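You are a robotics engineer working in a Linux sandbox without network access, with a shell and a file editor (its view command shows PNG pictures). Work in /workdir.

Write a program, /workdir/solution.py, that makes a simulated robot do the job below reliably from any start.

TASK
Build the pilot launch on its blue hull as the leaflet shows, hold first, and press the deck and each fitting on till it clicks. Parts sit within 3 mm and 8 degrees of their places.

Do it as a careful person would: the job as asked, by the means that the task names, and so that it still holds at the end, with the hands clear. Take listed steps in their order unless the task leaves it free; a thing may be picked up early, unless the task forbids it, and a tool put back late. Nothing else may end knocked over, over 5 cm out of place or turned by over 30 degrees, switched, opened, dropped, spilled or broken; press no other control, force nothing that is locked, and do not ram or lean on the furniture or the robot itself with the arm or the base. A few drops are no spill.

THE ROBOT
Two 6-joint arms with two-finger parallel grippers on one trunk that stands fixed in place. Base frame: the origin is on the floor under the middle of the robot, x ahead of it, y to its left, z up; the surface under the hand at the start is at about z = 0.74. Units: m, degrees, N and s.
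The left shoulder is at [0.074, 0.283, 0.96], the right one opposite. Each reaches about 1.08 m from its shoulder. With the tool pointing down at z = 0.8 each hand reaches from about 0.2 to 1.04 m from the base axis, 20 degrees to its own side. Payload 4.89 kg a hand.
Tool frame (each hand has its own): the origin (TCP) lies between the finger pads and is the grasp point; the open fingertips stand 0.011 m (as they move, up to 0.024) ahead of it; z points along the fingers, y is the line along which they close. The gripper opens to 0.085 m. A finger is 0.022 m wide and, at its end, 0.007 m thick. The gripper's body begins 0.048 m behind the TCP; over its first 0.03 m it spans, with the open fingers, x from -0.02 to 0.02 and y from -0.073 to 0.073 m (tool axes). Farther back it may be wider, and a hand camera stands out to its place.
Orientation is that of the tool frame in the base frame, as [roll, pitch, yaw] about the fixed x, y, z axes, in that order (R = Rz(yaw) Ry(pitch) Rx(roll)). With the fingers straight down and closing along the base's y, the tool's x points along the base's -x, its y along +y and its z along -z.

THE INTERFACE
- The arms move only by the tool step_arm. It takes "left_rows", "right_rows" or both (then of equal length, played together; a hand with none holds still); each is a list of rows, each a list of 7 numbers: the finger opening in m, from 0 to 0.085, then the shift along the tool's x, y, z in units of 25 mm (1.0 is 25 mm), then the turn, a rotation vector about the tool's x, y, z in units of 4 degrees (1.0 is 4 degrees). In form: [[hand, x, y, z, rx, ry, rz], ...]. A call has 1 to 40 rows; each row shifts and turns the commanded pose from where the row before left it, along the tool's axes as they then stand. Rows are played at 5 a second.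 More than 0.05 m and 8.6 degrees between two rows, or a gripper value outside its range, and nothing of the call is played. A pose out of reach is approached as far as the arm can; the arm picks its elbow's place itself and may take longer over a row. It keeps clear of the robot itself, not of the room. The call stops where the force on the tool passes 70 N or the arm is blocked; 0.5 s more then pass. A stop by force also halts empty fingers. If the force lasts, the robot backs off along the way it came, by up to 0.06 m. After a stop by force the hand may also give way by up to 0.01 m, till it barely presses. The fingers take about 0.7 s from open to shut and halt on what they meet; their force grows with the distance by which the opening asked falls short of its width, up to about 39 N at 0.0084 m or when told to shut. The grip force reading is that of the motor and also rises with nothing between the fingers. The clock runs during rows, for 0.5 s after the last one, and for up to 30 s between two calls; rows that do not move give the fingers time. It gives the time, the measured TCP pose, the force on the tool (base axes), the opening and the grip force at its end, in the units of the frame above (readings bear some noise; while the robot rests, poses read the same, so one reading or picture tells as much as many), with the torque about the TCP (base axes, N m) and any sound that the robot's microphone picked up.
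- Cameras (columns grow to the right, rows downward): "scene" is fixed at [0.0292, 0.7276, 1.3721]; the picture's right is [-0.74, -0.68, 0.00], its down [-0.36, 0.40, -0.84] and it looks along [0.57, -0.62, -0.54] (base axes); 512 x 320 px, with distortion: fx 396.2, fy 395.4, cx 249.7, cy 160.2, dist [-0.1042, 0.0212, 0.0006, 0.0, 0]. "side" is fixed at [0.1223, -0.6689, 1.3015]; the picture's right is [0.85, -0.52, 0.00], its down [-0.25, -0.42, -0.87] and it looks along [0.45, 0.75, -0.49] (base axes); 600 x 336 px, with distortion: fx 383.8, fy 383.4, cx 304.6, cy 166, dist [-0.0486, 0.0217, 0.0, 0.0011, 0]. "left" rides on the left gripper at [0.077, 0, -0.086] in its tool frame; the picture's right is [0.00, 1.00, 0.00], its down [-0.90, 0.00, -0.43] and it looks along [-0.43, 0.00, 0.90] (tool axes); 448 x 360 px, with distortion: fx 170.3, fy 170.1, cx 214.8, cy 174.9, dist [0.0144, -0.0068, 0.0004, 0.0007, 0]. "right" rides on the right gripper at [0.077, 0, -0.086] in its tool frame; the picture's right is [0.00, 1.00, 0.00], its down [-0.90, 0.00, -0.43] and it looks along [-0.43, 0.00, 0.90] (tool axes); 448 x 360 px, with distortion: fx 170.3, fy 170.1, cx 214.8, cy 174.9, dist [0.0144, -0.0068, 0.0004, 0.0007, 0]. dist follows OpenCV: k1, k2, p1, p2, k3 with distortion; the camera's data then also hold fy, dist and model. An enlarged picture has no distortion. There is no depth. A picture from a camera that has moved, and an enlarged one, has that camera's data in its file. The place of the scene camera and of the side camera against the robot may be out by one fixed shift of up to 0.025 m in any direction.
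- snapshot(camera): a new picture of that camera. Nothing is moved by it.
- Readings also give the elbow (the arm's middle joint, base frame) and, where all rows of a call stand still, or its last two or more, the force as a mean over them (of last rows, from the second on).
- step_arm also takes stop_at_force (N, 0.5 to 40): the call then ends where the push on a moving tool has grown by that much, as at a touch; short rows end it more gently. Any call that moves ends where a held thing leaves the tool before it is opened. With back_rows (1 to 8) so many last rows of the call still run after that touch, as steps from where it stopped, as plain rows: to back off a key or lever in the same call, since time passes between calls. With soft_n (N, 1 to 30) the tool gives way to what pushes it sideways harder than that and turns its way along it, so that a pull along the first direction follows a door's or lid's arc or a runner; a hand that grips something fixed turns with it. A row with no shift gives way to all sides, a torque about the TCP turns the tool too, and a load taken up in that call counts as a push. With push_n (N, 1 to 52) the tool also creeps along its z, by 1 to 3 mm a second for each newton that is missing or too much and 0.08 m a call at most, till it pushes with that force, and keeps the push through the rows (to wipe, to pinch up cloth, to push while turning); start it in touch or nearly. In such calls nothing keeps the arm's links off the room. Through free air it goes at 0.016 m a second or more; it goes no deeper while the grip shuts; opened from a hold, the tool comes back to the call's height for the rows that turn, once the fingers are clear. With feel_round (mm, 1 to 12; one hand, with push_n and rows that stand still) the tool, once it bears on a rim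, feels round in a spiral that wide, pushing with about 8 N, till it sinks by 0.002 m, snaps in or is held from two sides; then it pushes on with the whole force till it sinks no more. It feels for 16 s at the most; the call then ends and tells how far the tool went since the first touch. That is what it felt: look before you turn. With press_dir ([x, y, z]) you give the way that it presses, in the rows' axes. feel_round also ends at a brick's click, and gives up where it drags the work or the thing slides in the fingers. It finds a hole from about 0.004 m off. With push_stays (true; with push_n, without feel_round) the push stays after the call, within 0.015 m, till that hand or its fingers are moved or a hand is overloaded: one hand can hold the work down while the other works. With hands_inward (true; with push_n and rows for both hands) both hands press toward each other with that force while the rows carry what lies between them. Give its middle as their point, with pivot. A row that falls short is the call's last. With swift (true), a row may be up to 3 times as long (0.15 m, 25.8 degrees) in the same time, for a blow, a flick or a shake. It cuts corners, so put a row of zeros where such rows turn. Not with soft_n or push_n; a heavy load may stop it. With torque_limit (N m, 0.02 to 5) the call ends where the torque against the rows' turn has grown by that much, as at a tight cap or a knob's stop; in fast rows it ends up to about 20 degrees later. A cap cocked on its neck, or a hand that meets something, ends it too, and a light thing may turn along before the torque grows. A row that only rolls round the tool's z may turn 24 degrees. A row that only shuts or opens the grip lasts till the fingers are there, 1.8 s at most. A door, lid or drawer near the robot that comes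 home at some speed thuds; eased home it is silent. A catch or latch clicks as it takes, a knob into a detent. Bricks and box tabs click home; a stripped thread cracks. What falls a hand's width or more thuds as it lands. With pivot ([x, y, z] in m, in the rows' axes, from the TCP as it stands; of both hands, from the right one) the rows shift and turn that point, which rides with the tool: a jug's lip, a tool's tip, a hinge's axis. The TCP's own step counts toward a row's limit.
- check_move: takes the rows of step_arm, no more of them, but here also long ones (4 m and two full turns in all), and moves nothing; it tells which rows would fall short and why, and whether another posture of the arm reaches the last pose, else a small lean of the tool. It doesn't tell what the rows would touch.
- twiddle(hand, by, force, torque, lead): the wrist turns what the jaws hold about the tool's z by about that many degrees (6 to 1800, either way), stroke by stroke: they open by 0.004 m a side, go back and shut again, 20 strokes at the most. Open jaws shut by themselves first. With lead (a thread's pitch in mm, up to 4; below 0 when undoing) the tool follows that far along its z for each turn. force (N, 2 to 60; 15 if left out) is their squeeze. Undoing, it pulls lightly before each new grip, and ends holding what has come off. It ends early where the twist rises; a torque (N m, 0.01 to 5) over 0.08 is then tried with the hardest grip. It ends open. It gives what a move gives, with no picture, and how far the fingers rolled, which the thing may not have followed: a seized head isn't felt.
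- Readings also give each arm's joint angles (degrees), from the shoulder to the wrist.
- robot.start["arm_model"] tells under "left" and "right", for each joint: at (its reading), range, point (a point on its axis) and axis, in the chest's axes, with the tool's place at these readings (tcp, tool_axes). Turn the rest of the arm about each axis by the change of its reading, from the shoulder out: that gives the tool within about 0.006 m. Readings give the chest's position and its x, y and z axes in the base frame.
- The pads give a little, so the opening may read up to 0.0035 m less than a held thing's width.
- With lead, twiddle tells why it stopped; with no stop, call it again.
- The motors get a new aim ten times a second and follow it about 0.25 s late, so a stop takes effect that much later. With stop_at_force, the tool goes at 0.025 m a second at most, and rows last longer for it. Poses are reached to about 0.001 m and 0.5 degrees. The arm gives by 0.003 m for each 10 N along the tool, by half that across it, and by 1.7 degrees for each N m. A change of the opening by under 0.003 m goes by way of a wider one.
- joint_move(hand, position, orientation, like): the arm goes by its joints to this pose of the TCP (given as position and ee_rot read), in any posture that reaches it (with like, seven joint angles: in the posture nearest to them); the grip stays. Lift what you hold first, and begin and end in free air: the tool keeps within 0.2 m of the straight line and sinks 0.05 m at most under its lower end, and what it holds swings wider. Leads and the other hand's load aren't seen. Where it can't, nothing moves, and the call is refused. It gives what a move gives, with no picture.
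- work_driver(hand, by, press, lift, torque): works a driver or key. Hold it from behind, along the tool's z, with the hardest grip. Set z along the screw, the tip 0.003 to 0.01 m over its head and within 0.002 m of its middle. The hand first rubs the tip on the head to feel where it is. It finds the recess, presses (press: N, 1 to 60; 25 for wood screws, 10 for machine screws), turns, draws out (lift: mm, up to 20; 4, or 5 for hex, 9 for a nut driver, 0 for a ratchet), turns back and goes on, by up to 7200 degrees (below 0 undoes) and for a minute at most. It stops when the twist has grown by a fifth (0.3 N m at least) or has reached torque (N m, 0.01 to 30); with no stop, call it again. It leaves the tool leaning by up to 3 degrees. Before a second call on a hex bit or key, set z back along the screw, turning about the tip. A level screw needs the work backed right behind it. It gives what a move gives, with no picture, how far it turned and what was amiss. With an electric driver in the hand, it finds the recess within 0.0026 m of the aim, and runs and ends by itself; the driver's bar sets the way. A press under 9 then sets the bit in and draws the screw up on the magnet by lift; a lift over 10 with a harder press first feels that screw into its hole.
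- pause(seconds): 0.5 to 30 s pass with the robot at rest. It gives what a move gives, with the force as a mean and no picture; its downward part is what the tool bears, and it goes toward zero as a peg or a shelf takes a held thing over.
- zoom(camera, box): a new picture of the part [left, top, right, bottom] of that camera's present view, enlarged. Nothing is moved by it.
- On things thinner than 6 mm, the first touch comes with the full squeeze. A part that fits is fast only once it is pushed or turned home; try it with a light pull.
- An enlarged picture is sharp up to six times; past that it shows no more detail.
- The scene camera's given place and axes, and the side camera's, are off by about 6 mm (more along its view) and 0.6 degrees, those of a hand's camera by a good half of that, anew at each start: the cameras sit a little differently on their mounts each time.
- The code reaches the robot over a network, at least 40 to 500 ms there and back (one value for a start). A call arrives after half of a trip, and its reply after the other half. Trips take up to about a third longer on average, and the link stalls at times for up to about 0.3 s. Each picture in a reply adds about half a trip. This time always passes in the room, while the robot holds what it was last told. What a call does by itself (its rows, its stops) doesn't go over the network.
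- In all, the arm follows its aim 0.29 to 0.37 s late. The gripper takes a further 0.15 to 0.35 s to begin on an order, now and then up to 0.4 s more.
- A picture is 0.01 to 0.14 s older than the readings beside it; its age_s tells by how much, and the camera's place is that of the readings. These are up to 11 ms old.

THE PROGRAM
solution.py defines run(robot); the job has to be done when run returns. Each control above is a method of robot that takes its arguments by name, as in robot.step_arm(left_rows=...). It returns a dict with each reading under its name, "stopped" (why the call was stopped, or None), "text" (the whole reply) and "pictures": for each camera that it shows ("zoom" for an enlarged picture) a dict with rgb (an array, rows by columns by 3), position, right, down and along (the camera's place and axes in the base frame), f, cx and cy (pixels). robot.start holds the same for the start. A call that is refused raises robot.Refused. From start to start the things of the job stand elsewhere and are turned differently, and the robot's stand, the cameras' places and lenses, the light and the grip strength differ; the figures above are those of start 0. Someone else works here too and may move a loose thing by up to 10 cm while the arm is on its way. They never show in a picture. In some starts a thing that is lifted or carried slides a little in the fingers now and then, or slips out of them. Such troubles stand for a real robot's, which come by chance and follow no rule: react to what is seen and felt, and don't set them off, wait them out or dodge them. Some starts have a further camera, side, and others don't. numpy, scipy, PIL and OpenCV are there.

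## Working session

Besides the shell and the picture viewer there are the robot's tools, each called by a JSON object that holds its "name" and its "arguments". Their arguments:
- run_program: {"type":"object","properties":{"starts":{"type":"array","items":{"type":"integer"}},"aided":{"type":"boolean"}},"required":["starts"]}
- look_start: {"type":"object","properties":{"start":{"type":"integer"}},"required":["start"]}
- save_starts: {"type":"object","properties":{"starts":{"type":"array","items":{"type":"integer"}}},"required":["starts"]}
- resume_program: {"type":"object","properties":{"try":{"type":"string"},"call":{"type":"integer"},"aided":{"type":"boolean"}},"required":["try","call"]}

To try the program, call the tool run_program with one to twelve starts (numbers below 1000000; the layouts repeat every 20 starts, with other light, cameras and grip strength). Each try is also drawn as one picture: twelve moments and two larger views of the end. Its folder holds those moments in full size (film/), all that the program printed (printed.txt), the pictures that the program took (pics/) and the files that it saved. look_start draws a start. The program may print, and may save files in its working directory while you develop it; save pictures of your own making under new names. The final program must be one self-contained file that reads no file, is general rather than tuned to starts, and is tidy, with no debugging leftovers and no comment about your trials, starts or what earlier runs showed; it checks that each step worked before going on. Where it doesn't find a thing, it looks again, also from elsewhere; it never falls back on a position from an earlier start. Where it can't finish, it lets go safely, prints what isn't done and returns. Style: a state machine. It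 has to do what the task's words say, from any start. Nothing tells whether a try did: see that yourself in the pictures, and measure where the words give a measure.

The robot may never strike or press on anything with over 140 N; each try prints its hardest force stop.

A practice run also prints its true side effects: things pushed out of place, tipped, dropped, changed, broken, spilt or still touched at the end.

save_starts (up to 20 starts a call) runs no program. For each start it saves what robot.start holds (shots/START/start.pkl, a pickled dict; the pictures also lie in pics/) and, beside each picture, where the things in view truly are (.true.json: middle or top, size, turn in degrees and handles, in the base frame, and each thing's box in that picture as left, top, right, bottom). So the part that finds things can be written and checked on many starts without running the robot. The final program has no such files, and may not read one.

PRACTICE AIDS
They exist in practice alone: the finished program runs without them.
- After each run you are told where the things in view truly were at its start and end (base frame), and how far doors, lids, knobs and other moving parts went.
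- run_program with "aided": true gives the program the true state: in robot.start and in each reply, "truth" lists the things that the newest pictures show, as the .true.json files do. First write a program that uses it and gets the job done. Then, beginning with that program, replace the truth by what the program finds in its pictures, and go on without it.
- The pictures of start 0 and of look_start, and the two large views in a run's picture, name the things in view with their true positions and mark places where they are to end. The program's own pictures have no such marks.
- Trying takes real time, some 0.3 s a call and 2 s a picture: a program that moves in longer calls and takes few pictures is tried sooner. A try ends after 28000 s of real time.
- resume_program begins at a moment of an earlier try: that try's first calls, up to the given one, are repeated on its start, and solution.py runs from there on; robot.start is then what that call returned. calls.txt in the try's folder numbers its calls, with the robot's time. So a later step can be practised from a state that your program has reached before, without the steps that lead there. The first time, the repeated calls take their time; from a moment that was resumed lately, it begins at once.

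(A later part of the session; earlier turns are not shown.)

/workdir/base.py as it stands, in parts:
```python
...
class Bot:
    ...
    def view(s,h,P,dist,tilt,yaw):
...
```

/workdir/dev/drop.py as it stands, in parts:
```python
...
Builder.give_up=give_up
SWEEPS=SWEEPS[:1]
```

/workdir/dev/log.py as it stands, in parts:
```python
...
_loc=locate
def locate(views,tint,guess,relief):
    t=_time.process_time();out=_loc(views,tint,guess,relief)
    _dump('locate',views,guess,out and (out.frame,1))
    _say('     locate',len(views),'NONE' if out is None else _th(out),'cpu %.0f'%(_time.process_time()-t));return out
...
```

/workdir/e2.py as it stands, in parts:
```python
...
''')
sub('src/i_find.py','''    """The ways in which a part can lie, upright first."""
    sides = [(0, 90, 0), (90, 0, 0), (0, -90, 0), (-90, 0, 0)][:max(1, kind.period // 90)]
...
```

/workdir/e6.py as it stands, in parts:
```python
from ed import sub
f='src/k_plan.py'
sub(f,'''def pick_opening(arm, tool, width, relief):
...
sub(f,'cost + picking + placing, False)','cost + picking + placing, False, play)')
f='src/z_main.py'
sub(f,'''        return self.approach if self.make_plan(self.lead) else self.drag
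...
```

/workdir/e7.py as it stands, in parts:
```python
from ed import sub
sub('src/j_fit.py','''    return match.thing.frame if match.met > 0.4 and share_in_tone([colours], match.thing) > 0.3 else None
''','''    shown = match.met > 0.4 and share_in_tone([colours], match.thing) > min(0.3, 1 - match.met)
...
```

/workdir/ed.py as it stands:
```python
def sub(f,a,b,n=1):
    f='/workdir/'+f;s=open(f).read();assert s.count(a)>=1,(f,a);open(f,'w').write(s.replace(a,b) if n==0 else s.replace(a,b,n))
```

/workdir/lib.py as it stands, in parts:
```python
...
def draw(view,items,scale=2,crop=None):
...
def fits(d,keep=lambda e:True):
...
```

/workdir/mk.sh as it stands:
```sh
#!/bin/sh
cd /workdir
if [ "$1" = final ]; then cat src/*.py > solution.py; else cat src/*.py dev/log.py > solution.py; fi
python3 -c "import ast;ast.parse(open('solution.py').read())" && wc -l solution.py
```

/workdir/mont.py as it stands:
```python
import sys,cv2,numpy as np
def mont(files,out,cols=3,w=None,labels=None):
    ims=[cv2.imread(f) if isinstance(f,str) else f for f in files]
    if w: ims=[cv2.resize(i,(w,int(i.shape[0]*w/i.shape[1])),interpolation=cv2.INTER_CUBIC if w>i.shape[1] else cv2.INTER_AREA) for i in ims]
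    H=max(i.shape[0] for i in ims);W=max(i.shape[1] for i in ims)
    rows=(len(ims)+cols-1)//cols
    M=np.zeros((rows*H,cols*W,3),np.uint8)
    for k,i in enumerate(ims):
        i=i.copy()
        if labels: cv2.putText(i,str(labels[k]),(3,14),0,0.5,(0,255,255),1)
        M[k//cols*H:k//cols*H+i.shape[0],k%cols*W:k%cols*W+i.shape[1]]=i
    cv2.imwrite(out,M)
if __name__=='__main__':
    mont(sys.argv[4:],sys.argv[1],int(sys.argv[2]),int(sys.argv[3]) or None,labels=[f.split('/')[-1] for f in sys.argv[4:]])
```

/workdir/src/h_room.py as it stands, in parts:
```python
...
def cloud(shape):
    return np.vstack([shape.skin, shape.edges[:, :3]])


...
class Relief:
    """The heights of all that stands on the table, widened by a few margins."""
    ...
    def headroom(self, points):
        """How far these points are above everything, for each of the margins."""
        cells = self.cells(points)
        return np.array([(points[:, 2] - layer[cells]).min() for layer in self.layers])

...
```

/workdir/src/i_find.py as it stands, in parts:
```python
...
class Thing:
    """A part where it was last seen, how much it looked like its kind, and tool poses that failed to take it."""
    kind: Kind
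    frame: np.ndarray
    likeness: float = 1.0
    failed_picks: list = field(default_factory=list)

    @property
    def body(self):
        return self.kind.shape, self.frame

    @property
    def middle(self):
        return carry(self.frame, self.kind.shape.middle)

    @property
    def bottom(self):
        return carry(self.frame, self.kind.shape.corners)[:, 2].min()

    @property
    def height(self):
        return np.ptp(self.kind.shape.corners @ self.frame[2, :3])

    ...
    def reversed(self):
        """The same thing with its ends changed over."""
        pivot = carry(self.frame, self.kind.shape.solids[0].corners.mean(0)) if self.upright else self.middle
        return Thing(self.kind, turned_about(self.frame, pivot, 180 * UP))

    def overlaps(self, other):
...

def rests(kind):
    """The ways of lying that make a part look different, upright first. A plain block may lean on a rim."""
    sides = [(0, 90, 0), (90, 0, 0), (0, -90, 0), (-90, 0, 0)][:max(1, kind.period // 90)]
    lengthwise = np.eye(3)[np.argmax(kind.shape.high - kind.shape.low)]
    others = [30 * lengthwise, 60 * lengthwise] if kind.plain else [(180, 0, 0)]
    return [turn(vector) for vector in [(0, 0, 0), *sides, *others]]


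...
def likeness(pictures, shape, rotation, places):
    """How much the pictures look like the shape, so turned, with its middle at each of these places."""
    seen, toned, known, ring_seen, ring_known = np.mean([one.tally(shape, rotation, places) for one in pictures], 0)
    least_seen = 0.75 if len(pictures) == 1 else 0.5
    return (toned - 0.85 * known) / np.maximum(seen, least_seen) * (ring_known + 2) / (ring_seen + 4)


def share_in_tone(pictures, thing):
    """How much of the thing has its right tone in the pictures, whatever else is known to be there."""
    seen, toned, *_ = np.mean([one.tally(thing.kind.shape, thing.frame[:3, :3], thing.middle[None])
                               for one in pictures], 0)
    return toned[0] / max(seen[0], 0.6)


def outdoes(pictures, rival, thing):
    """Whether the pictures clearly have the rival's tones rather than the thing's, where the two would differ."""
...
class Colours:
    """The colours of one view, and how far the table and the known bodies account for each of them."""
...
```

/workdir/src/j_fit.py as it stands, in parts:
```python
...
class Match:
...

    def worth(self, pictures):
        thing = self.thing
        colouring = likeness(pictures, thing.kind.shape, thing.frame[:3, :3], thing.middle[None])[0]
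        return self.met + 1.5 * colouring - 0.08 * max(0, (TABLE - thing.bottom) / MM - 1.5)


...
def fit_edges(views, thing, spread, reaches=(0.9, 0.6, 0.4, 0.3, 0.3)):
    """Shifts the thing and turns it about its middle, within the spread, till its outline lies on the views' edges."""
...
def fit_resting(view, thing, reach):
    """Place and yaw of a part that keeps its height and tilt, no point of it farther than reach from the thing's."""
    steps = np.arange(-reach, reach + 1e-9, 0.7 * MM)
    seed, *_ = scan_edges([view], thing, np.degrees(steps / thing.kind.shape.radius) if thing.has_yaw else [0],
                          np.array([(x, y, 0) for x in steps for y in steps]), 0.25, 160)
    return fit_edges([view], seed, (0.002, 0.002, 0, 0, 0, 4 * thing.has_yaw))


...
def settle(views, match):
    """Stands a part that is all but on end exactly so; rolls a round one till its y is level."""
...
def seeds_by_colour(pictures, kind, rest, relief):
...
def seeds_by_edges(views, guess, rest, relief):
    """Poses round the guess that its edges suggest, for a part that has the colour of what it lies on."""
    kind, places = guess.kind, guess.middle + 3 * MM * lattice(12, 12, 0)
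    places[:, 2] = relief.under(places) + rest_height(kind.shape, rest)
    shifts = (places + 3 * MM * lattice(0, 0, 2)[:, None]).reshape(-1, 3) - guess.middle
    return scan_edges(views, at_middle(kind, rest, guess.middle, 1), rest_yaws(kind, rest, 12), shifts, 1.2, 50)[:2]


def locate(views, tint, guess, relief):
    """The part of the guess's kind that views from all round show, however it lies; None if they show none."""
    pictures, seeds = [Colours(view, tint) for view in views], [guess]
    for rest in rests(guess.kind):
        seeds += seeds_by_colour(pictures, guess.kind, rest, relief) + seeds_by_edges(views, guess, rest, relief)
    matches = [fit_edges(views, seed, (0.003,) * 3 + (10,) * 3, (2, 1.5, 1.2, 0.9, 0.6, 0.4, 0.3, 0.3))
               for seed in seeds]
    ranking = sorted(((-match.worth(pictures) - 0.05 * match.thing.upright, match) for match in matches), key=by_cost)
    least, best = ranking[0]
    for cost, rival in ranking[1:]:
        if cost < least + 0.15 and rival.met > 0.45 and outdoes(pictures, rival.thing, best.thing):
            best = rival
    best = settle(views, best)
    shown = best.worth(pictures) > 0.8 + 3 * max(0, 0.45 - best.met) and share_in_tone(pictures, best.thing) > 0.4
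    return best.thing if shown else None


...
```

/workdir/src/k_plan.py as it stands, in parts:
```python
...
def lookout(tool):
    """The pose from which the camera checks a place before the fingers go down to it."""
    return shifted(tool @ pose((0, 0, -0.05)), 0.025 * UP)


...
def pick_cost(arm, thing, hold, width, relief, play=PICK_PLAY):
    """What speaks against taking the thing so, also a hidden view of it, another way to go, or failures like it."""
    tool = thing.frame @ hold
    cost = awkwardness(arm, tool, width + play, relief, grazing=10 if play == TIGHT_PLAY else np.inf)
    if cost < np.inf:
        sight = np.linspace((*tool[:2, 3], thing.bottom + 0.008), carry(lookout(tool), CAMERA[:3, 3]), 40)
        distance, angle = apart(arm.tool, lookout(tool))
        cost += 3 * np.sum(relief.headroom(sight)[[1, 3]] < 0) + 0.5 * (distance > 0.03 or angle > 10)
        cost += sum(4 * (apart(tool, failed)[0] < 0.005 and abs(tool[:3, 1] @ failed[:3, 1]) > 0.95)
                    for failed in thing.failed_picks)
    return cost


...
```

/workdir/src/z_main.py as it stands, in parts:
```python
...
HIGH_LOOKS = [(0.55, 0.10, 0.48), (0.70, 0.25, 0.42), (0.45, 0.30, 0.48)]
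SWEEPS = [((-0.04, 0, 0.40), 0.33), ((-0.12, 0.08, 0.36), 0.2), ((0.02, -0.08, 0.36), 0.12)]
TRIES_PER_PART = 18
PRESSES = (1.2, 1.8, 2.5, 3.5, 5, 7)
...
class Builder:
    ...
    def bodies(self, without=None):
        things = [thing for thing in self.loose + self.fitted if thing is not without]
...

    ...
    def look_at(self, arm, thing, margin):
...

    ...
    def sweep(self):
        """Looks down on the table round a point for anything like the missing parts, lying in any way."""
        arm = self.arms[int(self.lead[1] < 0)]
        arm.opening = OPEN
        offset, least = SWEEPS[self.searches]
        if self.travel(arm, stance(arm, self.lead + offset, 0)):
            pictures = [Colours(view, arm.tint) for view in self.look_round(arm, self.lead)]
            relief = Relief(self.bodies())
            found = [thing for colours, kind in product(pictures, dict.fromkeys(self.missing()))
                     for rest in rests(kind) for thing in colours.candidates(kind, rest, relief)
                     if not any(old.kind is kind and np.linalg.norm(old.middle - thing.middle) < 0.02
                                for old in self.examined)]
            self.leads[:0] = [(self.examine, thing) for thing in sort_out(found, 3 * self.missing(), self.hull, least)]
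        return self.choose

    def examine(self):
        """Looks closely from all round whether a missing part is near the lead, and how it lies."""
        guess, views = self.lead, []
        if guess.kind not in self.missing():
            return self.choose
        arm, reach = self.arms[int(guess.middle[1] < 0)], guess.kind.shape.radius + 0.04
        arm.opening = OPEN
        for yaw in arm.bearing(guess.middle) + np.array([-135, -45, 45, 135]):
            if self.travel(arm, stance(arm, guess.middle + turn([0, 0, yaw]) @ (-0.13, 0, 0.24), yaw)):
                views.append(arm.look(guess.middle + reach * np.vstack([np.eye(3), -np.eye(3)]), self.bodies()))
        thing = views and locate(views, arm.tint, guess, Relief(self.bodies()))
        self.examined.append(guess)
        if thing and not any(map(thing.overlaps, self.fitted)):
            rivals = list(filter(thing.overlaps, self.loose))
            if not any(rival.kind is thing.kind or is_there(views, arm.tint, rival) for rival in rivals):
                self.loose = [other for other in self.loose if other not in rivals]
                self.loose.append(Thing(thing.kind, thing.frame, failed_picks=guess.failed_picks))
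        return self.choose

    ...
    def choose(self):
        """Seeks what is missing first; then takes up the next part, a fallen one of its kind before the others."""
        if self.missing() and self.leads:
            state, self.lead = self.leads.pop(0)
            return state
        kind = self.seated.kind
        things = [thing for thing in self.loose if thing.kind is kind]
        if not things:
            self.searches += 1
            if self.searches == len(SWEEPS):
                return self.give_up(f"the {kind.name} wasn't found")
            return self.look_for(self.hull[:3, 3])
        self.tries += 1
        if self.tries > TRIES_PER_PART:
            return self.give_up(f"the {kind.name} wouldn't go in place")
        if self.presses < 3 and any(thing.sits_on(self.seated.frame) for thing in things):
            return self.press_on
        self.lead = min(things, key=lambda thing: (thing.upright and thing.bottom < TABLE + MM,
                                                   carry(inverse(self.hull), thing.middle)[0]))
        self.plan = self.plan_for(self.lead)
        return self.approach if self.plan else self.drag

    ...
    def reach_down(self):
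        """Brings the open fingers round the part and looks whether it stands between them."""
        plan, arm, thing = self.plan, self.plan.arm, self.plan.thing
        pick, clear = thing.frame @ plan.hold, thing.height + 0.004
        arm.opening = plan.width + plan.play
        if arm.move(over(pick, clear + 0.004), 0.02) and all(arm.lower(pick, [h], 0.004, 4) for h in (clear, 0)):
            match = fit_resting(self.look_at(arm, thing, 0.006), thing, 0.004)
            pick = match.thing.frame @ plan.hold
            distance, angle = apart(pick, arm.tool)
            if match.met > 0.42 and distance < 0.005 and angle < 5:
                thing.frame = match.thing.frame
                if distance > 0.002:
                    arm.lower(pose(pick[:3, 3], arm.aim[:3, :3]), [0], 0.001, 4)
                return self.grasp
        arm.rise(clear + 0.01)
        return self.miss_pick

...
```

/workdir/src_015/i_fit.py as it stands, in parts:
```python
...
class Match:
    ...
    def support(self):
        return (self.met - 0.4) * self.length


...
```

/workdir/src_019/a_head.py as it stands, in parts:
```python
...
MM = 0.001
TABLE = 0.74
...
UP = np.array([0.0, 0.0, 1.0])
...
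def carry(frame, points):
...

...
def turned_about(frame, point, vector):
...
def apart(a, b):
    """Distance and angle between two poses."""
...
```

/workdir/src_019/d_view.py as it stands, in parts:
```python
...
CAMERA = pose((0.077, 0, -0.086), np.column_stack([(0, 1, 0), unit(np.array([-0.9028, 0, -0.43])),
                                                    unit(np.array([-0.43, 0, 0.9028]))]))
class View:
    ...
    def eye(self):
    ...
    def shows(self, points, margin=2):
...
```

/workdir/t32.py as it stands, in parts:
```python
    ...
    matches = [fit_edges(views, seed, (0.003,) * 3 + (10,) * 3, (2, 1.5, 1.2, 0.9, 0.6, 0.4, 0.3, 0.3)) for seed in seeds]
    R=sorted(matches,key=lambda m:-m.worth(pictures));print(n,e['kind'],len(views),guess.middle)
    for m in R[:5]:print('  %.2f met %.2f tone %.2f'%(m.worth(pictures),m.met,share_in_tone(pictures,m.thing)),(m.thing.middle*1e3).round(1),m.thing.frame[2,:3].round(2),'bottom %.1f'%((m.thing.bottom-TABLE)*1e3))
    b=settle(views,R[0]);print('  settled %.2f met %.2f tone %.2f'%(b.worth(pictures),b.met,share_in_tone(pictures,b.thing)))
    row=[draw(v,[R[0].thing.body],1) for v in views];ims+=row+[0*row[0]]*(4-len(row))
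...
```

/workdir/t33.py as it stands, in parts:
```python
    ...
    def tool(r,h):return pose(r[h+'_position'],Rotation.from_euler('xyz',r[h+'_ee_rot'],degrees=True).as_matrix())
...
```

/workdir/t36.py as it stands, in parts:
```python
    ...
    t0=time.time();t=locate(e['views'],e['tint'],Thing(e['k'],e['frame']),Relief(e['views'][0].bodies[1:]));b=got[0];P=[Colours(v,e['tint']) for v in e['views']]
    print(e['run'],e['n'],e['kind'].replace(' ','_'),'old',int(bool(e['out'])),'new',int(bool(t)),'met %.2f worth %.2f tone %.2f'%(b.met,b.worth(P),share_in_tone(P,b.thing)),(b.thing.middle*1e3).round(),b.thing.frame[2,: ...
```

```bash
cd /workdir && rm -rf src_020 && cp -r src src_020 && cat > e8.py <<'E'
from ed import sub
sub('src/j_fit.py','''    def worth(self, pictures):
        thing = self.thing
        colouring = likeness(pictures, thing.kind.shape, thing.frame[:3, :3], thing.middle[None])[0]
        return self.met + 1.5 * colouring - 0.08 * max(0, (TABLE - thing.bottom) / MM - 1.5)
''','''    def worth(self, pictures, relief):
        """How well edges and colours fit. It counts against a pose that it is sunk in the table or has no support."""
        thing = self.thing
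        colouring = likeness(pictures, thing.kind.shape, thing.frame[:3, :3], thing.middle[None])[0]
        sunk, afloat = TABLE - thing.bottom, relief.headroom(carry(thing.frame, cloud(thing.kind.shape)))[1]
        return self.met + 1.5 * colouring - 0.08 * max(0, sunk / MM - 1.5) - 0.2 * np.clip(afloat / MM - 1, 0, 2)
''')
sub('src/j_fit.py','''def locate(views, tint, guess, relief):
    """The part of the guess's kind that views from all round show, however it lies; None if they show none."""
    pictures, seeds = [Colours(view, tint) for view in views], [guess]
    for rest in rests(guess.kind):
        seeds += seeds_by_colour(pictures, guess.kind, rest, relief) + seeds_by_edges(views, guess, rest, relief)
    matches = [fit_edges(views, seed, (0.003,) * 3 + (10,) * 3, (2, 1.5, 1.2, 0.9, 0.6, 0.4, 0.3, 0.3))
               for seed in seeds]
    ranking = sorted(((-match.worth(pictures) - 0.05 * match.thing.upright, match) for match in matches), key=by_cost)
    least, best = ranking[0]
    for cost, rival in ranking[1:]:
        if cost < least + 0.15 and rival.met > 0.45 and outdoes(pictures, rival.thing, best.thing):
            best = rival
    best = settle(views, best)
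    shown = best.worth(pictures) > 0.8 + 3 * max(0, 0.45 - best.met) and share_in_tone(pictures, best.thing) > 0.4
    return best.thing if shown else None
''','''def seeds_by_rolling(thing):
    """The thing rolled about its length, as it may lie when it leans on something."""
    axis = thing.frame[:3, :3] @ lengthwise(thing.kind.shape)
    return [Thing(thing.kind, turned_about(thing.frame, thing.middle, angle * axis))
            for angle in range(30, 360 * bool(thing.kind.period), 30)]


def locate(views, tint, guess, relief, least_worth):
    """The part of the guess's kind that views from all round show, however it lies; None if they show none."""
    def rated(seeds):
        matches = [fit_edges(views, seed, (0.003,) * 3 + (10,) * 3, (2, 1.5, 1.2, 0.9, 0.6, 0.4, 0.3, 0.3))
                   for seed in seeds]
        return [(-match.worth(pictures, relief) - 0.05 * match.thing.upright, match) for match in matches]

    pictures, kind = [Colours(view, tint) for view in views], guess.kind
    ranking = rated([guess])
    for rest in rests(kind):
        ranking += rated(seeds_by_colour(pictures, kind, rest, relief) + seeds_by_edges(views, guess, rest, relief))
    ranking += rated(seeds_by_rolling(min(ranking, key=by_cost)[1].thing))
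    (least, best), *others = sorted(ranking, key=by_cost)
    for cost, rival in others:
        if cost < least + 0.15 and rival.met > 0.45 and outdoes(pictures, rival.thing, best.thing):
            best = rival
    best = settle(views, best)
    worthy = best.worth(pictures, relief) > least_worth + 3 * max(0, 0.45 - best.met)
    return best.thing if worthy and share_in_tone(pictures, best.thing) > 0.4 else None
''')
sub('src/i_find.py','''def rests(kind):
''','''def lengthwise(shape):
    return np.eye(3)[np.argmax(shape.high - shape.low)]


def rests(kind):
''')
sub('src/i_find.py','''    lengthwise = np.eye(3)[np.argmax(kind.shape.high - kind.shape.low)]
    others = [30 * lengthwise, 60 * lengthwise] if kind.plain else [(180, 0, 0)]
''','''    others = np.outer((30, 60), lengthwise(kind.shape)) if kind.plain else [(180, 0, 0)]
''')
sub('src/z_main.py','''SWEEPS = [((-0.04, 0, 0.40), 0.33), ((-0.12, 0.08, 0.36), 0.2), ((0.02, -0.08, 0.36), 0.12)]
''','''# Each round of a search: the hand's offset for a sweep, the least likeness of a lead and the least worth of a find.
SEARCHES = [((-0.04, 0, 0.40), 0.33, 0.8), ((-0.12, 0.08, 0.36), 0.2, 0.75), ((0.02, -0.08, 0.36), 0.12, 0.65)]
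''')
sub('src/z_main.py','offset, least = SWEEPS[self.searches]','offset, least, _ = SEARCHES[self.searches]')
sub('src/z_main.py','locate(views, arm.tint, guess, Relief(self.bodies()))','locate(views, arm.tint, guess, Relief(self.bodies()), SEARCHES[self.searches][-1])')
sub('src/z_main.py','len(SWEEPS)','len(SEARCHES)')
sub('src/z_main.py','''            match = fit_resting(self.look_at(arm, thing, 0.006), thing, 0.004)
            pick = match.thing.frame @ plan.hold
''','''            view = self.look_at(arm, thing, 0.006)
            if not view.shows(pick[None, :3, 3]).any():
                return self.grasp
            match = fit_resting(view, thing, 0.004)
            pick = match.thing.frame @ plan.hold
''')
sub('src/z_main.py','''"""Brings the open fingers round the part and looks whether it stands between them."""''','''"""Brings the open fingers round the part and, unless it is hidden, looks whether it stands between them."""''')
sub('src/k_plan.py','''        sight = np.linspace((*tool[:2, 3], thing.bottom + 0.008), carry(lookout(tool), CAMERA[:3, 3]), 40)
        distance, angle = apart(arm.tool, lookout(tool))
        cost += 3 * np.sum(relief.headroom(sight)[[1, 3]] < 0) + 0.5 * (distance > 0.03 or angle > 10)
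''','''        for weight, spot in ((3, lookout(tool)), (1.5, tool)):
            sight = np.linspace((*tool[:2, 3], thing.bottom + 0.008), carry(spot, CAMERA[:3, 3]), 40)
            cost += weight * np.sum(relief.headroom(sight)[[1, 3]] < 0)
        distance, angle = apart(arm.tool, lookout(tool))
        cost += 0.5 * (distance > 0.03 or angle > 10)
''')
sub('dev/log.py','''def locate(views,tint,guess,relief):
    t=_time.process_time();out=_loc(views,tint,guess,relief)''','''def locate(views,tint,guess,relief,least):
    t=_time.process_time();out=_loc(views,tint,guess,relief,least)''')
sub('dev/drop.py','SWEEPS=SWEEPS[:1]','SEARCHES=SEARCHES[::2]')
sub('t32.py','m.worth(pictures));print','m.worth(pictures,relief));print')
sub('t32.py','%(m.worth(pictures),','%(m.worth(pictures,relief),')
sub('t32.py','%(b.worth(pictures),','%(b.worth(pictures,relief),')
E
python3 e8.py; cat > t43.py <<'E'
# replay locate records of runs directly. usage: t43.py part parts glob
from lib import *
import lib,time
part,parts=map(int,sys.argv[1:3]);got=[]
_s=lib.settle
def s2(views,m):got[:]=[_s(views,m)];return got[0]
lib.settle=s2
for d in sorted(sum((glob.glob('runs/'+g) for g in sys.argv[3:]),[]))[part::parts]:
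  for e in fits(d,lambda e:e['fn']=='locate' and e['views']):
    R=Relief(e['views'][0].bodies[1:])
    t0=time.time();t=locate(e['views'],e['tint'],Thing(e['k'],e['frame']),R,0.8);b=got[0];P=[Colours(v,e['tint']) for v in e['views']]
    print(e['run'],e['view'].n,e['kind'].replace(' ','_'),'old',int(bool(e['out'])),'new',int(bool(t)),'met %.2f worth %.2f tone %.2f'%(b.met,b.worth(P,R),share_in_tone(P,b.thing)),(b.thing.middle*1e3).round(),b.thing.frame[2,:3].round(2),'%.0fs'%(time.time()-t0),'%.0f'%np.degrees(np.arccos(np.clip(e['out'][0][:3,2]@b.thing.frame[:3,2],-1,1))) if e['out'] else '',flush=True)
E
export OMP_NUM_THREADS=1 OPENBLAS_NUM_THREADS=1; (python3 t43.py 0 2 '020_*' '018_*' > o0.txt 2>&1 &  python3 t43.py 1 2 '020_*' '018_*' > o1.txt 2>&1; wait); wc -l o0.txt o1.txt
```

```text
Still running in the background as job /tmp/bash_jobs.1000/c5b51bd5af93 (pid 3438).
```

```bash
cd /workdir && cat src/e_arm.py src/a_head.py
```

```text
# ---------------------------------------------------------------- the arms

OPEN = 0.085
DOWN = np.diag([-1.0, 1.0, -1.0])
STIFFNESS = np.array([6700.0, 6700.0, 2300.0])


def fingertip(gap):
    """How far the fingertips stand ahead of the TCP at this opening."""
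    return 0.011 + 0.0571 * (np.sqrt(1 - (0.635 - (OPEN - gap) / 0.1142) ** 2) - 0.772)


@lru_cache(maxsize=None)
def gripper_shape(gap_mm):
    tip, half = fingertip(gap_mm * MM) / MM, gap_mm / 2
    limbs = [[(tip, 11, half, half + 7), (tip - 38, 11, half, half + 7.5)],
             [(tip - 6, 6, half + 5, half + 12), (tip - 12, 7.5, half + 5, half + 13.5),
              (tip - 38, 7.5, half, half + 17)],
             [(tip - 37, 14, half, half + 18), (tip - 45, 14, half - 2, half + 31), (-78, 14, 5, 62 + half / 4)],
             [(tip - 37, 14, half, half + 14), (tip - 45, 20, half - 2, half + 16), (-78, 20, 5, 30)]]
    fingers = [Solid([(i * x, side * y, z) for z, x, *across in limb for i in (-1, 1) for y in across], "any")
               for limb in limbs for side in (-1, 1)]
    return Shape([*fingers, block(40, 76, -105, -48, "any"), block(80, 140, -300, -78, "any"),
                  block(154, 40, -125, -82, "any", x=23)], spacing=20)


def gripper(gap):
    return gripper_shape(round(gap / MM))


def tool_at(position, yaw=0.0, lean=0.0):
    """Tool pointing down, its camera looking towards yaw, its fingers leaning that way."""
    return pose(position, turn([0, 0, yaw]) @ turn([0, -lean, 0]) @ DOWN)


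def over(tool, height):
    """The tool pose raised by this height in the plane of its pads."""
    closing = tool[:3, 1]
    return shifted(tool, height * unit(UP - closing * closing[2]))


def tilt_and_yaw(frame):
    axis = np.cross(-UP, frame[:3, 2])
    tilt = unit(axis) * np.degrees(np.arccos(np.clip(-frame[2, 2], -1, 1)))
    return tilt, yaw_of(turn(-tilt) @ frame[:3, :3] @ DOWN)


class Arm:
    """One arm with its hand and camera. It keeps the commanded pose, the last readings and a tally of clicks."""

    def __init__(self, robot, hand):
        self.robot, self.hand = robot, hand
        self.side = 1 if hand == "left" else -1
        self.base = np.add(robot.start["chest position"], robot.start["arm_model"][hand]["point"][0])
        self.rest = tool_at(self.base + (0.40, 0.20 * self.side, 0.12))
        lens = robot.start["pictures"][hand]
        self.focal, self.centre = lens["f"], np.array([lens["cx"], lens["cy"]])
        self.size = np.array(lens["rgb"].shape[1::-1])
        self.mount, self.tint = np.eye(4), None
        self.clicks = self.pops = 0
        self.read(robot.start)
        self.aim, self.opening = self.tool, OPEN

    def read(self, reply):
        hand = self.hand
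        axes = Rotation.from_euler("xyz", reply[f"{hand}_ee_rot"], degrees=True).as_matrix()
        self.tool = pose(reply[f"{hand}_position"], axes)
        self.gap = reply[f"{hand}_finger_gap"]
        self.force = np.array(reply.get(f"{hand}_mean force") or reply[f"{hand}_contact_force"])
        self.stopped = reply.get("stopped")
        self.listen(reply)

    def listen(self, reply):
        sounds = str(reply.get("heard"))
        self.clicks += sounds.count("snap")
        self.pops += sounds.count("pop")

    def bearing(self, wrist):
        """Direction of the arm's plane when the wrist is at this point."""
        x, y = wrist[:2] - self.base[:2]
        return np.degrees(np.arctan2(y, x) + self.side * np.arcsin(0.134 / max(np.hypot(x, y), 0.2)))

    def roll(self, frame):
        wrist = carry(frame, (0, 0, -0.242))
        return wrap(tilt_and_yaw(frame)[1] - self.bearing(wrist))

    def wrist_joints(self, frame):
        """The wrist's two corners at this tool pose, and the level axes along and across the arm's plane."""
        wrist = carry(frame, (0, 0, -0.242))
        outward, sideways, _ = turn([0, 0, self.bearing(wrist)]).T
        return wrist, wrist - 0.1 * unit(np.cross(frame[:3, 2], sideways)), outward, sideways

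    def forearm(self, frame):
        """Points under the wrist and the near half of the forearm at this tool pose."""
        wrist, corner, outward, sideways = self.wrist_joints(frame)
        end = corner + 0.134 * self.side * sideways
        joints = [wrist, corner, end, end - 0.3 * outward]
        line = np.vstack([np.linspace(a, b, 8) for a, b in zip(joints, joints[1:])])
        return np.vstack([line + 0.055 * (way - UP) for way in (outward, -outward, sideways, -sideways)])

    def slack(self, frame):
        """How much reach is to spare at this tool pose; below zero the arm can't take it."""
        wrist, corner, outward, _ = self.wrist_joints(frame)
        stretch = np.hypot((corner - self.base) @ outward, corner[2] - self.base[2])
        cramped = min(wrist[0] - 0.26, (frame[:3, 3] - self.base) @ outward - 0.24)
        return min(0.805 - stretch, cramped, 0.005 * (165 - abs(self.roll(frame))))

    def leg(self, start, end, stride):
        """Poses along a straight line; the wrist rolls the way that keeps it off its stops."""
        (tilt_a, _), (tilt_b, _) = tilt_and_yaw(start), tilt_and_yaw(end)
        roll_a, roll_b = self.roll(start), self.roll(end)

        def between(share):
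            position = start[:3, 3] + share * (end[:3, 3] - start[:3, 3])
            tilt = turn(tilt_a + share * (tilt_b - tilt_a))
            yaw = roll_a + share * (roll_b - roll_a) + self.bearing(position + 0.242 * tilt[:, 2])
            return pose(position, tilt @ turn([0, 0, yaw]) @ DOWN)

        count = max(1, int(np.ceil(apart(start, end)[0] / stride)))
        while True:
            poses = [between(share) for share in np.linspace(0, 1, count + 1)]
            if all(apart(a, b)[1] < 8.2 for a, b in zip(poses, poses[1:])):
                return poses[1:]
            count += 1

    def rows(self, start, poses):
        steps = [inverse(a) @ b for a, b in zip([start, *poses], poses)]
        return [[float(v) for v in (self.opening, *step[:3, 3] / 0.025, *turn_of(step[:3, :3]) / 4)]
                for step in steps]

    def trim(self):
        """Goes by the measured pose from here on. A turn within the wrist's play is left as it is."""
        within_play = apart(self.aim, self.tool)[1] < 0.5
        self.aim = pose(self.tool[:3, 3], (self.aim if within_play else self.tool)[:3, :3])

    def play(self, poses, **options):
        """Plays one row for each pose; tells whether all were played."""
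        for first in range(0, len(poses), 40):
            part = poses[first:first + 40]
            self.read(self.robot.step_arm(**{f"{self.hand}_rows": self.rows(self.aim, part)}, **options))
            self.aim = part[-1]
            if self.stopped:
                self.trim()
                return False
        return True

    def path(self, targets, stride):
        poses = [self.aim]
        for target in targets:
            poses += self.leg(poses[-1], target, stride)
        return poses[1:]

    def follow(self, poses):
        """Goes along these poses through free air and comes to rest; tells whether it arrived."""
        arrived = self.play(poses + poses[-1:] * 2)
        distance, angle = apart(self.tool, self.aim)
        self.trim()
        return arrived and distance < 0.012 and angle < 4

    def move(self, target, stride=0.045):
        return self.follow(self.path([target], stride))

    def rise(self, height):
        return self.move(over(self.aim, height), 0.012)

    def lower(self, target, heights, stride, force):
        """Comes down through these heights over the target; tells whether it got there without meeting this force."""
        self.trim()
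        poses = self.path([over(target, height) for height in heights], stride)
        return self.play(poses + poses[-1:], stop_at_force=force)

    def bear(self, force):
        """One small step towards bearing down with this force, giving way to a clear push from the side."""
        excess = self.force - force * UP
        excess[:2] *= np.linalg.norm(excess[:2]) > 1.5
        self.play([shifted(self.aim, (excess / STIFFNESS).clip(-MM, 3 * MM if force < 1 else MM))] * 3)

    def set_fingers(self, opening):
        self.opening = float(np.clip(opening, 0, OPEN))
        self.play([self.aim] * 2)

    def look(self, points, bodies=()):
        """The most enlarged picture that holds these points."""
        local = carry(inverse(self.tool @ CAMERA @ self.mount), points)
        pixels = self.centre + self.focal * local[:, :2] / np.maximum(local[:, 2:], 0.02)
        low, high = pixels.min(0).clip(0, self.size), pixels.max(0).clip(0, self.size)
        extent = self.size * np.clip(((high - low) / self.size).max(), 1 / 6, 1)
        corner = ((low + high - extent) / 2).clip(0, self.size - extent)
        reply = self.robot.zoom(camera=self.hand, box=[int(round(v)) for v in (*corner, *(corner + extent))])
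        self.listen(reply)
        return View(reply["pictures"]["zoom"], self.tool, self.mount, [(gripper(self.gap), self.tool), *bodies])
"""Builds the pilot launch: finds hull and parts with the hand cameras, then fits the parts in the leaflet's order."""
import copy
from collections import Counter
from dataclasses import dataclass, field
from functools import lru_cache
from itertools import product
from operator import itemgetter

import cv2
import numpy as np
from scipy import ndimage
from scipy.spatial import ConvexHull
from scipy.spatial.transform import Rotation

MM = 0.001
TABLE = 0.74
HANDS = ("left", "right")
UP = np.array([0.0, 0.0, 1.0])
by_cost = itemgetter(0)


# ---------------------------------------------------------------- poses

def turn(vector):
    """Rotation matrix of a rotation vector in degrees."""
    return cv2.Rodrigues(np.radians(np.asarray(vector, float)))[0]


def turn_of(matrix):
    return Rotation.from_matrix(matrix).as_rotvec(degrees=True)


def pose(position=(0, 0, 0), rotation=None, yaw=0.0):
    out = np.eye(4)
    out[:3, :3] = turn([0, 0, yaw]) if rotation is None else rotation
    out[:3, 3] = position
    return out


def inverse(frame):
    return pose(-frame[:3, :3].T @ frame[:3, 3], frame[:3, :3].T)


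def carry(frame, points):
    return np.asarray(points) @ frame[:3, :3].T + frame[:3, 3]


def shifted(frame, shift):
    return pose(frame[:3, 3] + shift, frame[:3, :3])


def turned_about(frame, point, vector):
    return pose(point, turn(vector)) @ pose(-point) @ frame


def twist(vector):
    """Pose of a shift in m followed by a rotation vector in degrees."""
    return pose(vector[:3], turn(vector[3:]))


def yaw_of(frame):
    return np.degrees(np.arctan2(frame[1, 0], frame[0, 0]))


def wrap(angle, period=360.0):
    return (angle + period / 2) % period - period / 2


def unit(vectors):
    return vectors / np.maximum(np.linalg.norm(vectors, axis=-1, keepdims=True), 1e-12)


def apart(a, b):
    """Distance and angle between two poses."""
    return np.linalg.norm(a[:3, 3] - b[:3, 3]), np.linalg.norm(turn_of(a[:3, :3].T @ b[:3, :3]))


def lattice(*halves):
    """Whole steps along each axis, up to so many either way."""
    return np.indices(2 * np.array(halves) + 1).reshape(len(halves), -1).T - halves


def box_corners(low, high):
    return np.array([(x, y, z) for x in (low[0], high[0]) for y in (low[1], high[1]) for z in (low[2], high[2])])
```

```bash
cd /workdir && wc -l o0.txt o1.txt; cat o0.txt o1.txt | awk '$5!=$7 || ($5==1 && $NF>8)' | cut -c1-170; echo; cat o0.txt o1.txt | awk '$7==0 && $11>0.55' | cut -c1-170
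```

```text
  113 o0.txt
   73 o1.txt
  186 total
020_start5 377 servo old 1 new 1 met 0.79 worth 1.48 tone 0.63 [740. 177. 786.] [ 0.27 -0.96  0.01] 8s 177
020_start5 410 servo old 1 new 1 met 0.58 worth 1.28 tone 0.64 [736. 162. 786.] [-0.02 -0.98 -0.22] 9s 15
018_start26 97 trim_weight old 0 new 1 met 0.66 worth 0.92 tone 0.84 [757.  78. 791.] [0. 0. 1.] 11s 
018_start26 177 trim_weight old 1 new 1 met 0.74 worth 0.99 tone 0.84 [757.  78. 791.] [-0.  0.  1.] 10s 81
020_start2 840 deck old 1 new 0 met 0.34 worth 1.03 tone 0.84 [510.  20. 758.] [-0.  0. -1.] 21s 19
020_start9 295 motor old 0 new 1 met 0.59 worth 0.87 tone 0.54 [692.  67. 793.] [ 0.22  0.75 -0.62] 17s 
020_start9 303 motor old 0 new 1 met 0.62 worth 0.93 tone 0.58 [691.  67. 793.] [ 0.21 -0.71  0.67] 15s 
020_start9 321 motor old 0 new 1 met 0.52 worth 0.81 tone 0.58 [692.  67. 792.] [ 0.2  -0.74  0.64] 17s 
020_start9 379 motor old 0 new 1 met 0.56 worth 0.84 tone 0.58 [692.  67. 793.] [ 0.22 -0.76  0.61] 16s 

020_start13 100 trim_weight old 0 new 0 met 0.33 worth 0.66 tone 0.77 [799. -68. 795.] [-0.72  0.56  0.4 ] 10s 
020_start13 855 cabin old 0 new 0 met 0.34 worth 1.06 tone 0.90 [ 746. -133.  840.] [-0.  0.  1.] 21s 
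020_start5 992 life_raft old 0 new 0 met 0.57 worth 0.59 tone 0.03 [760. 166. 819.] [-0.32 -0.02  0.95] 8s 
020_start5 1010 life_raft old 0 new 0 met 0.72 worth 0.73 tone 0.02 [748.   7. 811.] [ 0.95 -0.02  0.3 ] 8s 
020_start5 1066 life_raft old 0 new 0 met 0.67 worth 0.74 tone 0.19 [749. 139. 822.] [-0.02  0.28  0.96] 8s 
018_start26 142 trim_weight old 0 new 0 met 0.20 worth 0.83 tone 0.69 [805. 638. 748.] [0. 0. 1.] 8s 
018_start26 150 trim_weight old 0 new 0 met 0.18 worth 0.85 tone 0.81 [816. 641. 748.] [-0.  0.  1.] 8s 
018_start26 168 trim_weight old 0 new 0 met 0.38 worth 0.79 tone 0.57 [731. 198. 808.] [-0.85 -0.12  0.52] 10s 
020_start2 99 trim_weight old 0 new 0 met 0.35 worth 0.72 tone 0.51 [701. -63. 792.] [-0.35 -0.    0.94] 10s 
020_start2 107 trim_weight old 0 new 0 met 0.36 worth 0.80 tone 0.52 [701. -40. 791.] [ 0.94 -0.    0.34] 9s 
020_start2 496 deck old 0 new 0 met 0.40 worth 0.93 tone 0.77 [510.  30. 758.] [-0.  0. -1.] 24s 
020_start2 548 deck old 0 new 0 met 0.37 worth 0.90 tone 0.77 [510.  30. 758.] [ 0.  0. -1.] 24s 
020_start2 561 deck old 0 new 0 met 0.40 worth 0.89 tone 0.72 [508.  34. 758.] [-0.  0. -1.] 24s 
020_start2 584 deck old 0 new 0 met 0.23 worth 0.85 tone 0.77 [503.  37. 758.] [ 0.  0. -1.] 24s 
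020_start2 622 deck old 0 new 0 met 0.35 worth 0.89 tone 0.78 [510.  30. 759.] [ 0.  0. -1.] 24s 
020_start2 635 deck old 0 new 0 met 0.24 worth 0.81 tone 0.70 [493.  59. 758.] [-0.  0. -1.] 22s 
020_start2 659 deck old 0 new 0 met 0.32 worth 0.88 tone 0.84 [498.  36. 755.] [-0.02 -0.33 -0.94] 24s 
020_start2 685 deck old 0 new 0 met 0.36 worth 0.89 tone 0.76 [510.  31. 758.] [-0. -0. -1.] 23s 
020_start2 726 deck old 0 new 0 met 0.34 worth 0.90 tone 0.78 [509.  30. 759.] [-0.  0. -1.] 23s 
020_start2 764 deck old 0 new 0 met 0.25 worth 0.86 tone 0.74 [500.  45. 758.] [ 0.  0. -1.] 25s 
020_start2 818 deck old 0 new 0 met 0.41 worth 0.93 tone 0.77 [510.  31. 758.] [ 0.  0. -1.] 23s 
020_start2 831 deck old 0 new 0 met 0.32 worth 0.91 tone 0.79 [506.  34. 758.] [ 0.  0. -1.] 22s 
020_start2 840 deck old 1 new 0 met 0.34 worth 1.03 tone 0.84 [510.  20. 758.] [-0.  0. -1.] 21s 19
020_start9 312 motor old 0 new 0 met 0.24 worth 0.64 tone 0.49 [694.  56. 783.] [ 0.8   0.39 -0.46] 11s 
020_start9 415 motor old 0 new 0 met 0.20 worth 0.60 tone 0.58 [556. 469. 761.] [-1.    0.   -0.04] 12s 
```

```bash
cd /workdir && wc -l o0.txt o1.txt; cat o0.txt o1.txt | awk '$5!=$7 || ($5==1 && $NF>8)' | grep -v "020_start2 \|motor" | cut -c1-170; ./mk.sh; awk 'length>120' src/*.py
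```

```text
  138 o0.txt
  124 o1.txt
  262 total
020_start5 377 servo old 1 new 1 met 0.79 worth 1.48 tone 0.63 [740. 177. 786.] [ 0.27 -0.96  0.01] 8s 177
020_start5 410 servo old 1 new 1 met 0.58 worth 1.28 tone 0.64 [736. 162. 786.] [-0.02 -0.98 -0.22] 9s 15
020_start5 1592 radar_dome old 1 new 1 met 0.75 worth 1.81 tone 0.79 [914.  62. 749.] [ 0.  0. -1.] 4s 180
020_start5 1620 radar_dome old 1 new 1 met 0.89 worth 1.99 tone 0.81 [584.  -1. 749.] [ 0.  0. -1.] 4s 180
020_start5 1650 radar_dome old 1 new 1 met 0.89 worth 2.01 tone 0.82 [583.   1. 749.] [ 0.  0. -1.] 4s 180
020_start5 1678 radar_dome old 1 new 1 met 0.89 worth 1.99 tone 0.82 [583.   0. 749.] [ 0.  0. -1.] 4s 180
020_start5 1708 radar_dome old 1 new 1 met 0.86 worth 1.96 tone 0.81 [583.   1. 749.] [ 0.  0. -1.] 4s 180
020_start5 1738 radar_dome old 1 new 1 met 0.87 worth 1.98 tone 0.81 [583.   1. 749.] [ 0.  0. -1.] 4s 180
020_start5 1768 radar_dome old 1 new 1 met 0.88 worth 1.99 tone 0.82 [583.   0. 749.] [ 0.  0. -1.] 4s 180
020_start5 1798 radar_dome old 1 new 1 met 0.92 worth 2.02 tone 0.81 [583.   1. 749.] [ 0.  0. -1.] 4s 180
020_start5 1828 radar_dome old 1 new 1 met 0.90 worth 2.02 tone 0.83 [583.   0. 749.] [ 0.  0. -1.] 4s 180
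020_start5 1857 radar_dome old 1 new 1 met 0.88 worth 2.00 tone 0.82 [585.   0. 749.] [ 0.  0. -1.] 4s 180
020_start5 1887 radar_dome old 1 new 1 met 0.84 worth 1.95 tone 0.82 [583.   1. 749.] [ 0.  0. -1.] 4s 180
020_start5 1917 radar_dome old 1 new 1 met 0.90 worth 1.99 tone 0.81 [583.   2. 749.] [ 0.  0. -1.] 4s 180
020_start5 1946 radar_dome old 1 new 1 met 0.90 worth 2.02 tone 0.83 [584.  -1. 749.] [ 0.  0. -1.] 4s 180
020_start5 1974 radar_dome old 1 new 1 met 0.86 worth 1.96 tone 0.82 [583.   1. 749.] [ 0.  0. -1.] 4s 180
020_start5 2004 radar_dome old 1 new 1 met 0.85 worth 1.96 tone 0.82 [584.  -0. 749.] [ 0.  0. -1.] 4s 180
020_start5 2032 radar_dome old 1 new 1 met 0.88 worth 1.99 tone 0.82 [584.   0. 749.] [ 0.  0. -1.] 4s 180
020_start5 2062 radar_dome old 1 new 1 met 0.86 worth 1.96 tone 0.81 [583.   1. 749.] [ 0.  0. -1.] 4s 180
020_start5 2090 radar_dome old 1 new 1 met 0.86 worth 1.96 tone 0.82 [582.  -0. 749.] [ 0.  0. -1.] 4s 180
018_start26 97 trim_weight old 0 new 1 met 0.66 worth 0.92 tone 0.84 [757.  78. 791.] [0. 0. 1.] 11s 
018_start26 177 trim_weight old 1 new 1 met 0.74 worth 0.99 tone 0.84 [757.  78. 791.] [-0.  0.  1.] 10s 81
2167 solution.py
```

```bash
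cd /workdir && cat > t44.py <<'E'
# draw old and new result of locate records: t44.py run n...
from lib import *
d='runs/'+sys.argv[1];ims=[]
for n in map(int,sys.argv[2:]):
    e=fits(d,lambda e:e['fn']=='locate' and e['views'] and n<=e['views'][0]['n']<n+6)[0]
    R=Relief(e['views'][0].bodies[1:]);t=locate(e['views'],e['tint'],Thing(e['k'],e['frame']),R,0.6)
    for f in (e['out'] and e['out'][0],t and t.frame):
        if f is None:continue
        row=[draw(v,[(e['k'].shape,f)],2,400) for v in e['views']];ims+=row+[0*row[0]]*(4-len(row))
mont(ims,'pics/m.png',4)
E
python3 t44.py 020_start5 377
```

```text
(no output)
```

View /workdir/pics/m.png

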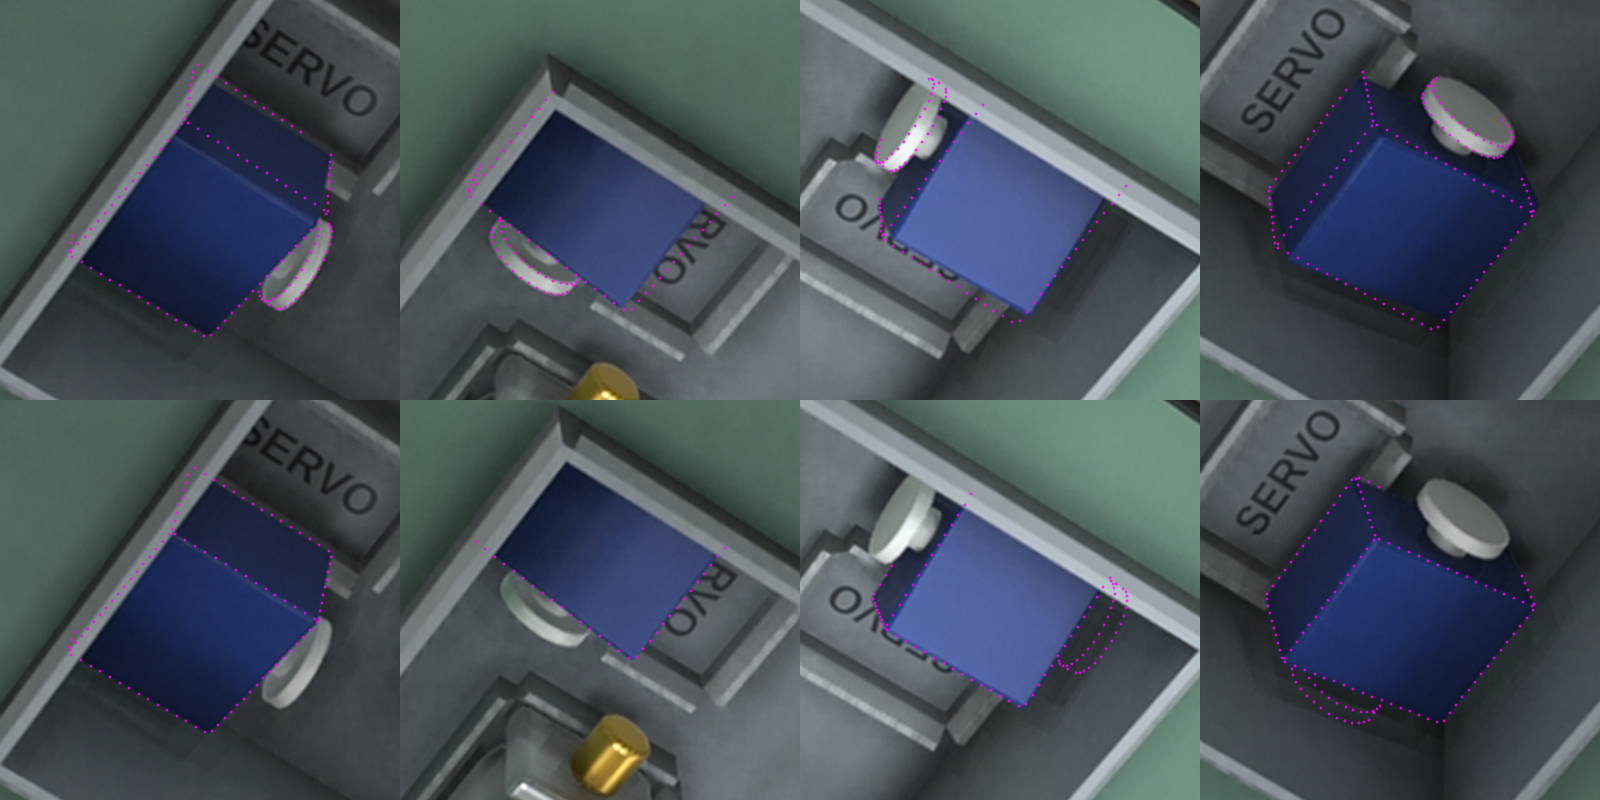

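```bash
cd /workdir && cat > e8.py <<'E'
from ed import sub
sub('src/j_fit.py','''def seeds_by_rolling(thing):
    """The thing rolled about its length, as it may lie when it leans on something."""
    axis = thing.frame[:3, :3] @ lengthwise(thing.kind.shape)
    return [Thing(thing.kind, turned_about(thing.frame, thing.middle, angle * axis))
            for angle in range(30, 360 * bool(thing.kind.period), 30)]
''','''def seeds_by_turning(thing):
    """The thing flipped about its main body, and rolled about its length as when it leans on something."""
    vectors = np.vstack([180 * np.eye(3), np.outer(range(30, 360, 40), lengthwise(thing.kind.shape))])
    return [Thing(thing.kind, turned_about(thing.frame, thing.core, thing.frame[:3, :3] @ one)) for one in vectors]
''')
sub('src/j_fit.py','''    ranking += rated(seeds_by_rolling(min(ranking, key=by_cost)[1].thing))
''','''    for _ in range(2 if kind.period else 0):
        ranking += rated(seeds_by_turning(min(ranking, key=by_cost)[1].thing))
''')
sub('src/i_find.py','''    @property
    def bottom(self):
''','''    @property
    def core(self):
        """The middle of its main body."""
        return carry(self.frame, self.kind.shape.solids[0].corners.mean(0))

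    @property
    def bottom(self):
''')
sub('src/i_find.py','''        pivot = carry(self.frame, self.kind.shape.solids[0].corners.mean(0)) if self.upright else self.middle
        return Thing(self.kind, turned_about(self.frame, pivot, 180 * UP))
''','''        return Thing(self.kind, turned_about(self.frame, self.core if self.upright else self.middle, 180 * UP))
''')
E
python3 e8.py; sed -i "s/for e in fits(d,lambda e:e\['fn'\]=='locate' and e\['views'\]):/for e in fits(d,lambda e:e['fn']=='locate' and e['views'] and K[e['kind']].period and not (e['kind']=='deck' and 'start2' in d)):/" t43.py; cp o0.txt p0.txt; cp o1.txt p1.txt
export OMP_NUM_THREADS=1 OPENBLAS_NUM_THREADS=1; (python3 t43.py 0 2 '020_*' > o0.txt 2>&1 &  python3 t43.py 1 2 '020_*'  > o1.txt 2>&1; wait); wc -l o0.txt o1.txt;  cat o0.txt o1.txt | awk '$5!=$7 || ($5==1 && $NF>8)' | cut -c1-170
```

```text
Still running in the background as job /tmp/bash_jobs.1000/78f318768ca0 (pid 4001).
```

```bash
cd /workdir && wc -l o0.txt o1.txt; cat o0.txt o1.txt | awk '$5!=$7 || ($5==1 && $NF>8)' | cut -c1-170; cat o0.txt o1.txt | awk '{print $3, $(NF-($5==1))}' | sort | awk '{s[$1]+=$2;n[$1]++} END{for(k in s)print k,n[k],s[k]/n[k]}'
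```

```text
   74 o0.txt
   60 o1.txt
  134 total
020_start5 410 servo old 1 new 1 met 0.55 worth 1.24 tone 0.61 [737. 163. 785.] [-0.09  0.97 -0.22] 9s 15
020_start9 98 trim_weight old 1 new 1 met 0.87 worth 1.61 tone 0.52 [867.  13. 748.] [-0. -0.  1.] 13s 88
020_start9 295 motor old 0 new 1 met 0.64 worth 0.92 tone 0.56 [692.  67. 793.] [ 0.22 -0.7   0.68] 20s 
020_start9 303 motor old 0 new 1 met 0.62 worth 0.93 tone 0.58 [691.  67. 793.] [ 0.21 -0.71  0.67] 19s 
020_start9 321 motor old 0 new 1 met 0.57 worth 0.85 tone 0.56 [692.  67. 793.] [ 0.22 -0.75  0.63] 19s 
020_start9 379 motor old 0 new 1 met 0.63 worth 0.93 tone 0.59 [691.  67. 793.] [ 0.21 -0.7   0.68] 19s 
battery 10 10.7
trim_weight 13 11.2308
servo 32 8.28125
winch 5 10.6
motor 14 17.4286
cabin 15 21.2667
life_raft 13 9.38462
deck 5 27.8
wheelhouse 7 30.4286
roof 20 17.25
```

```bash
cd /workdir && ./mk.sh && awk 'length>120' src/*.py
```

```text
2171 solution.py
```

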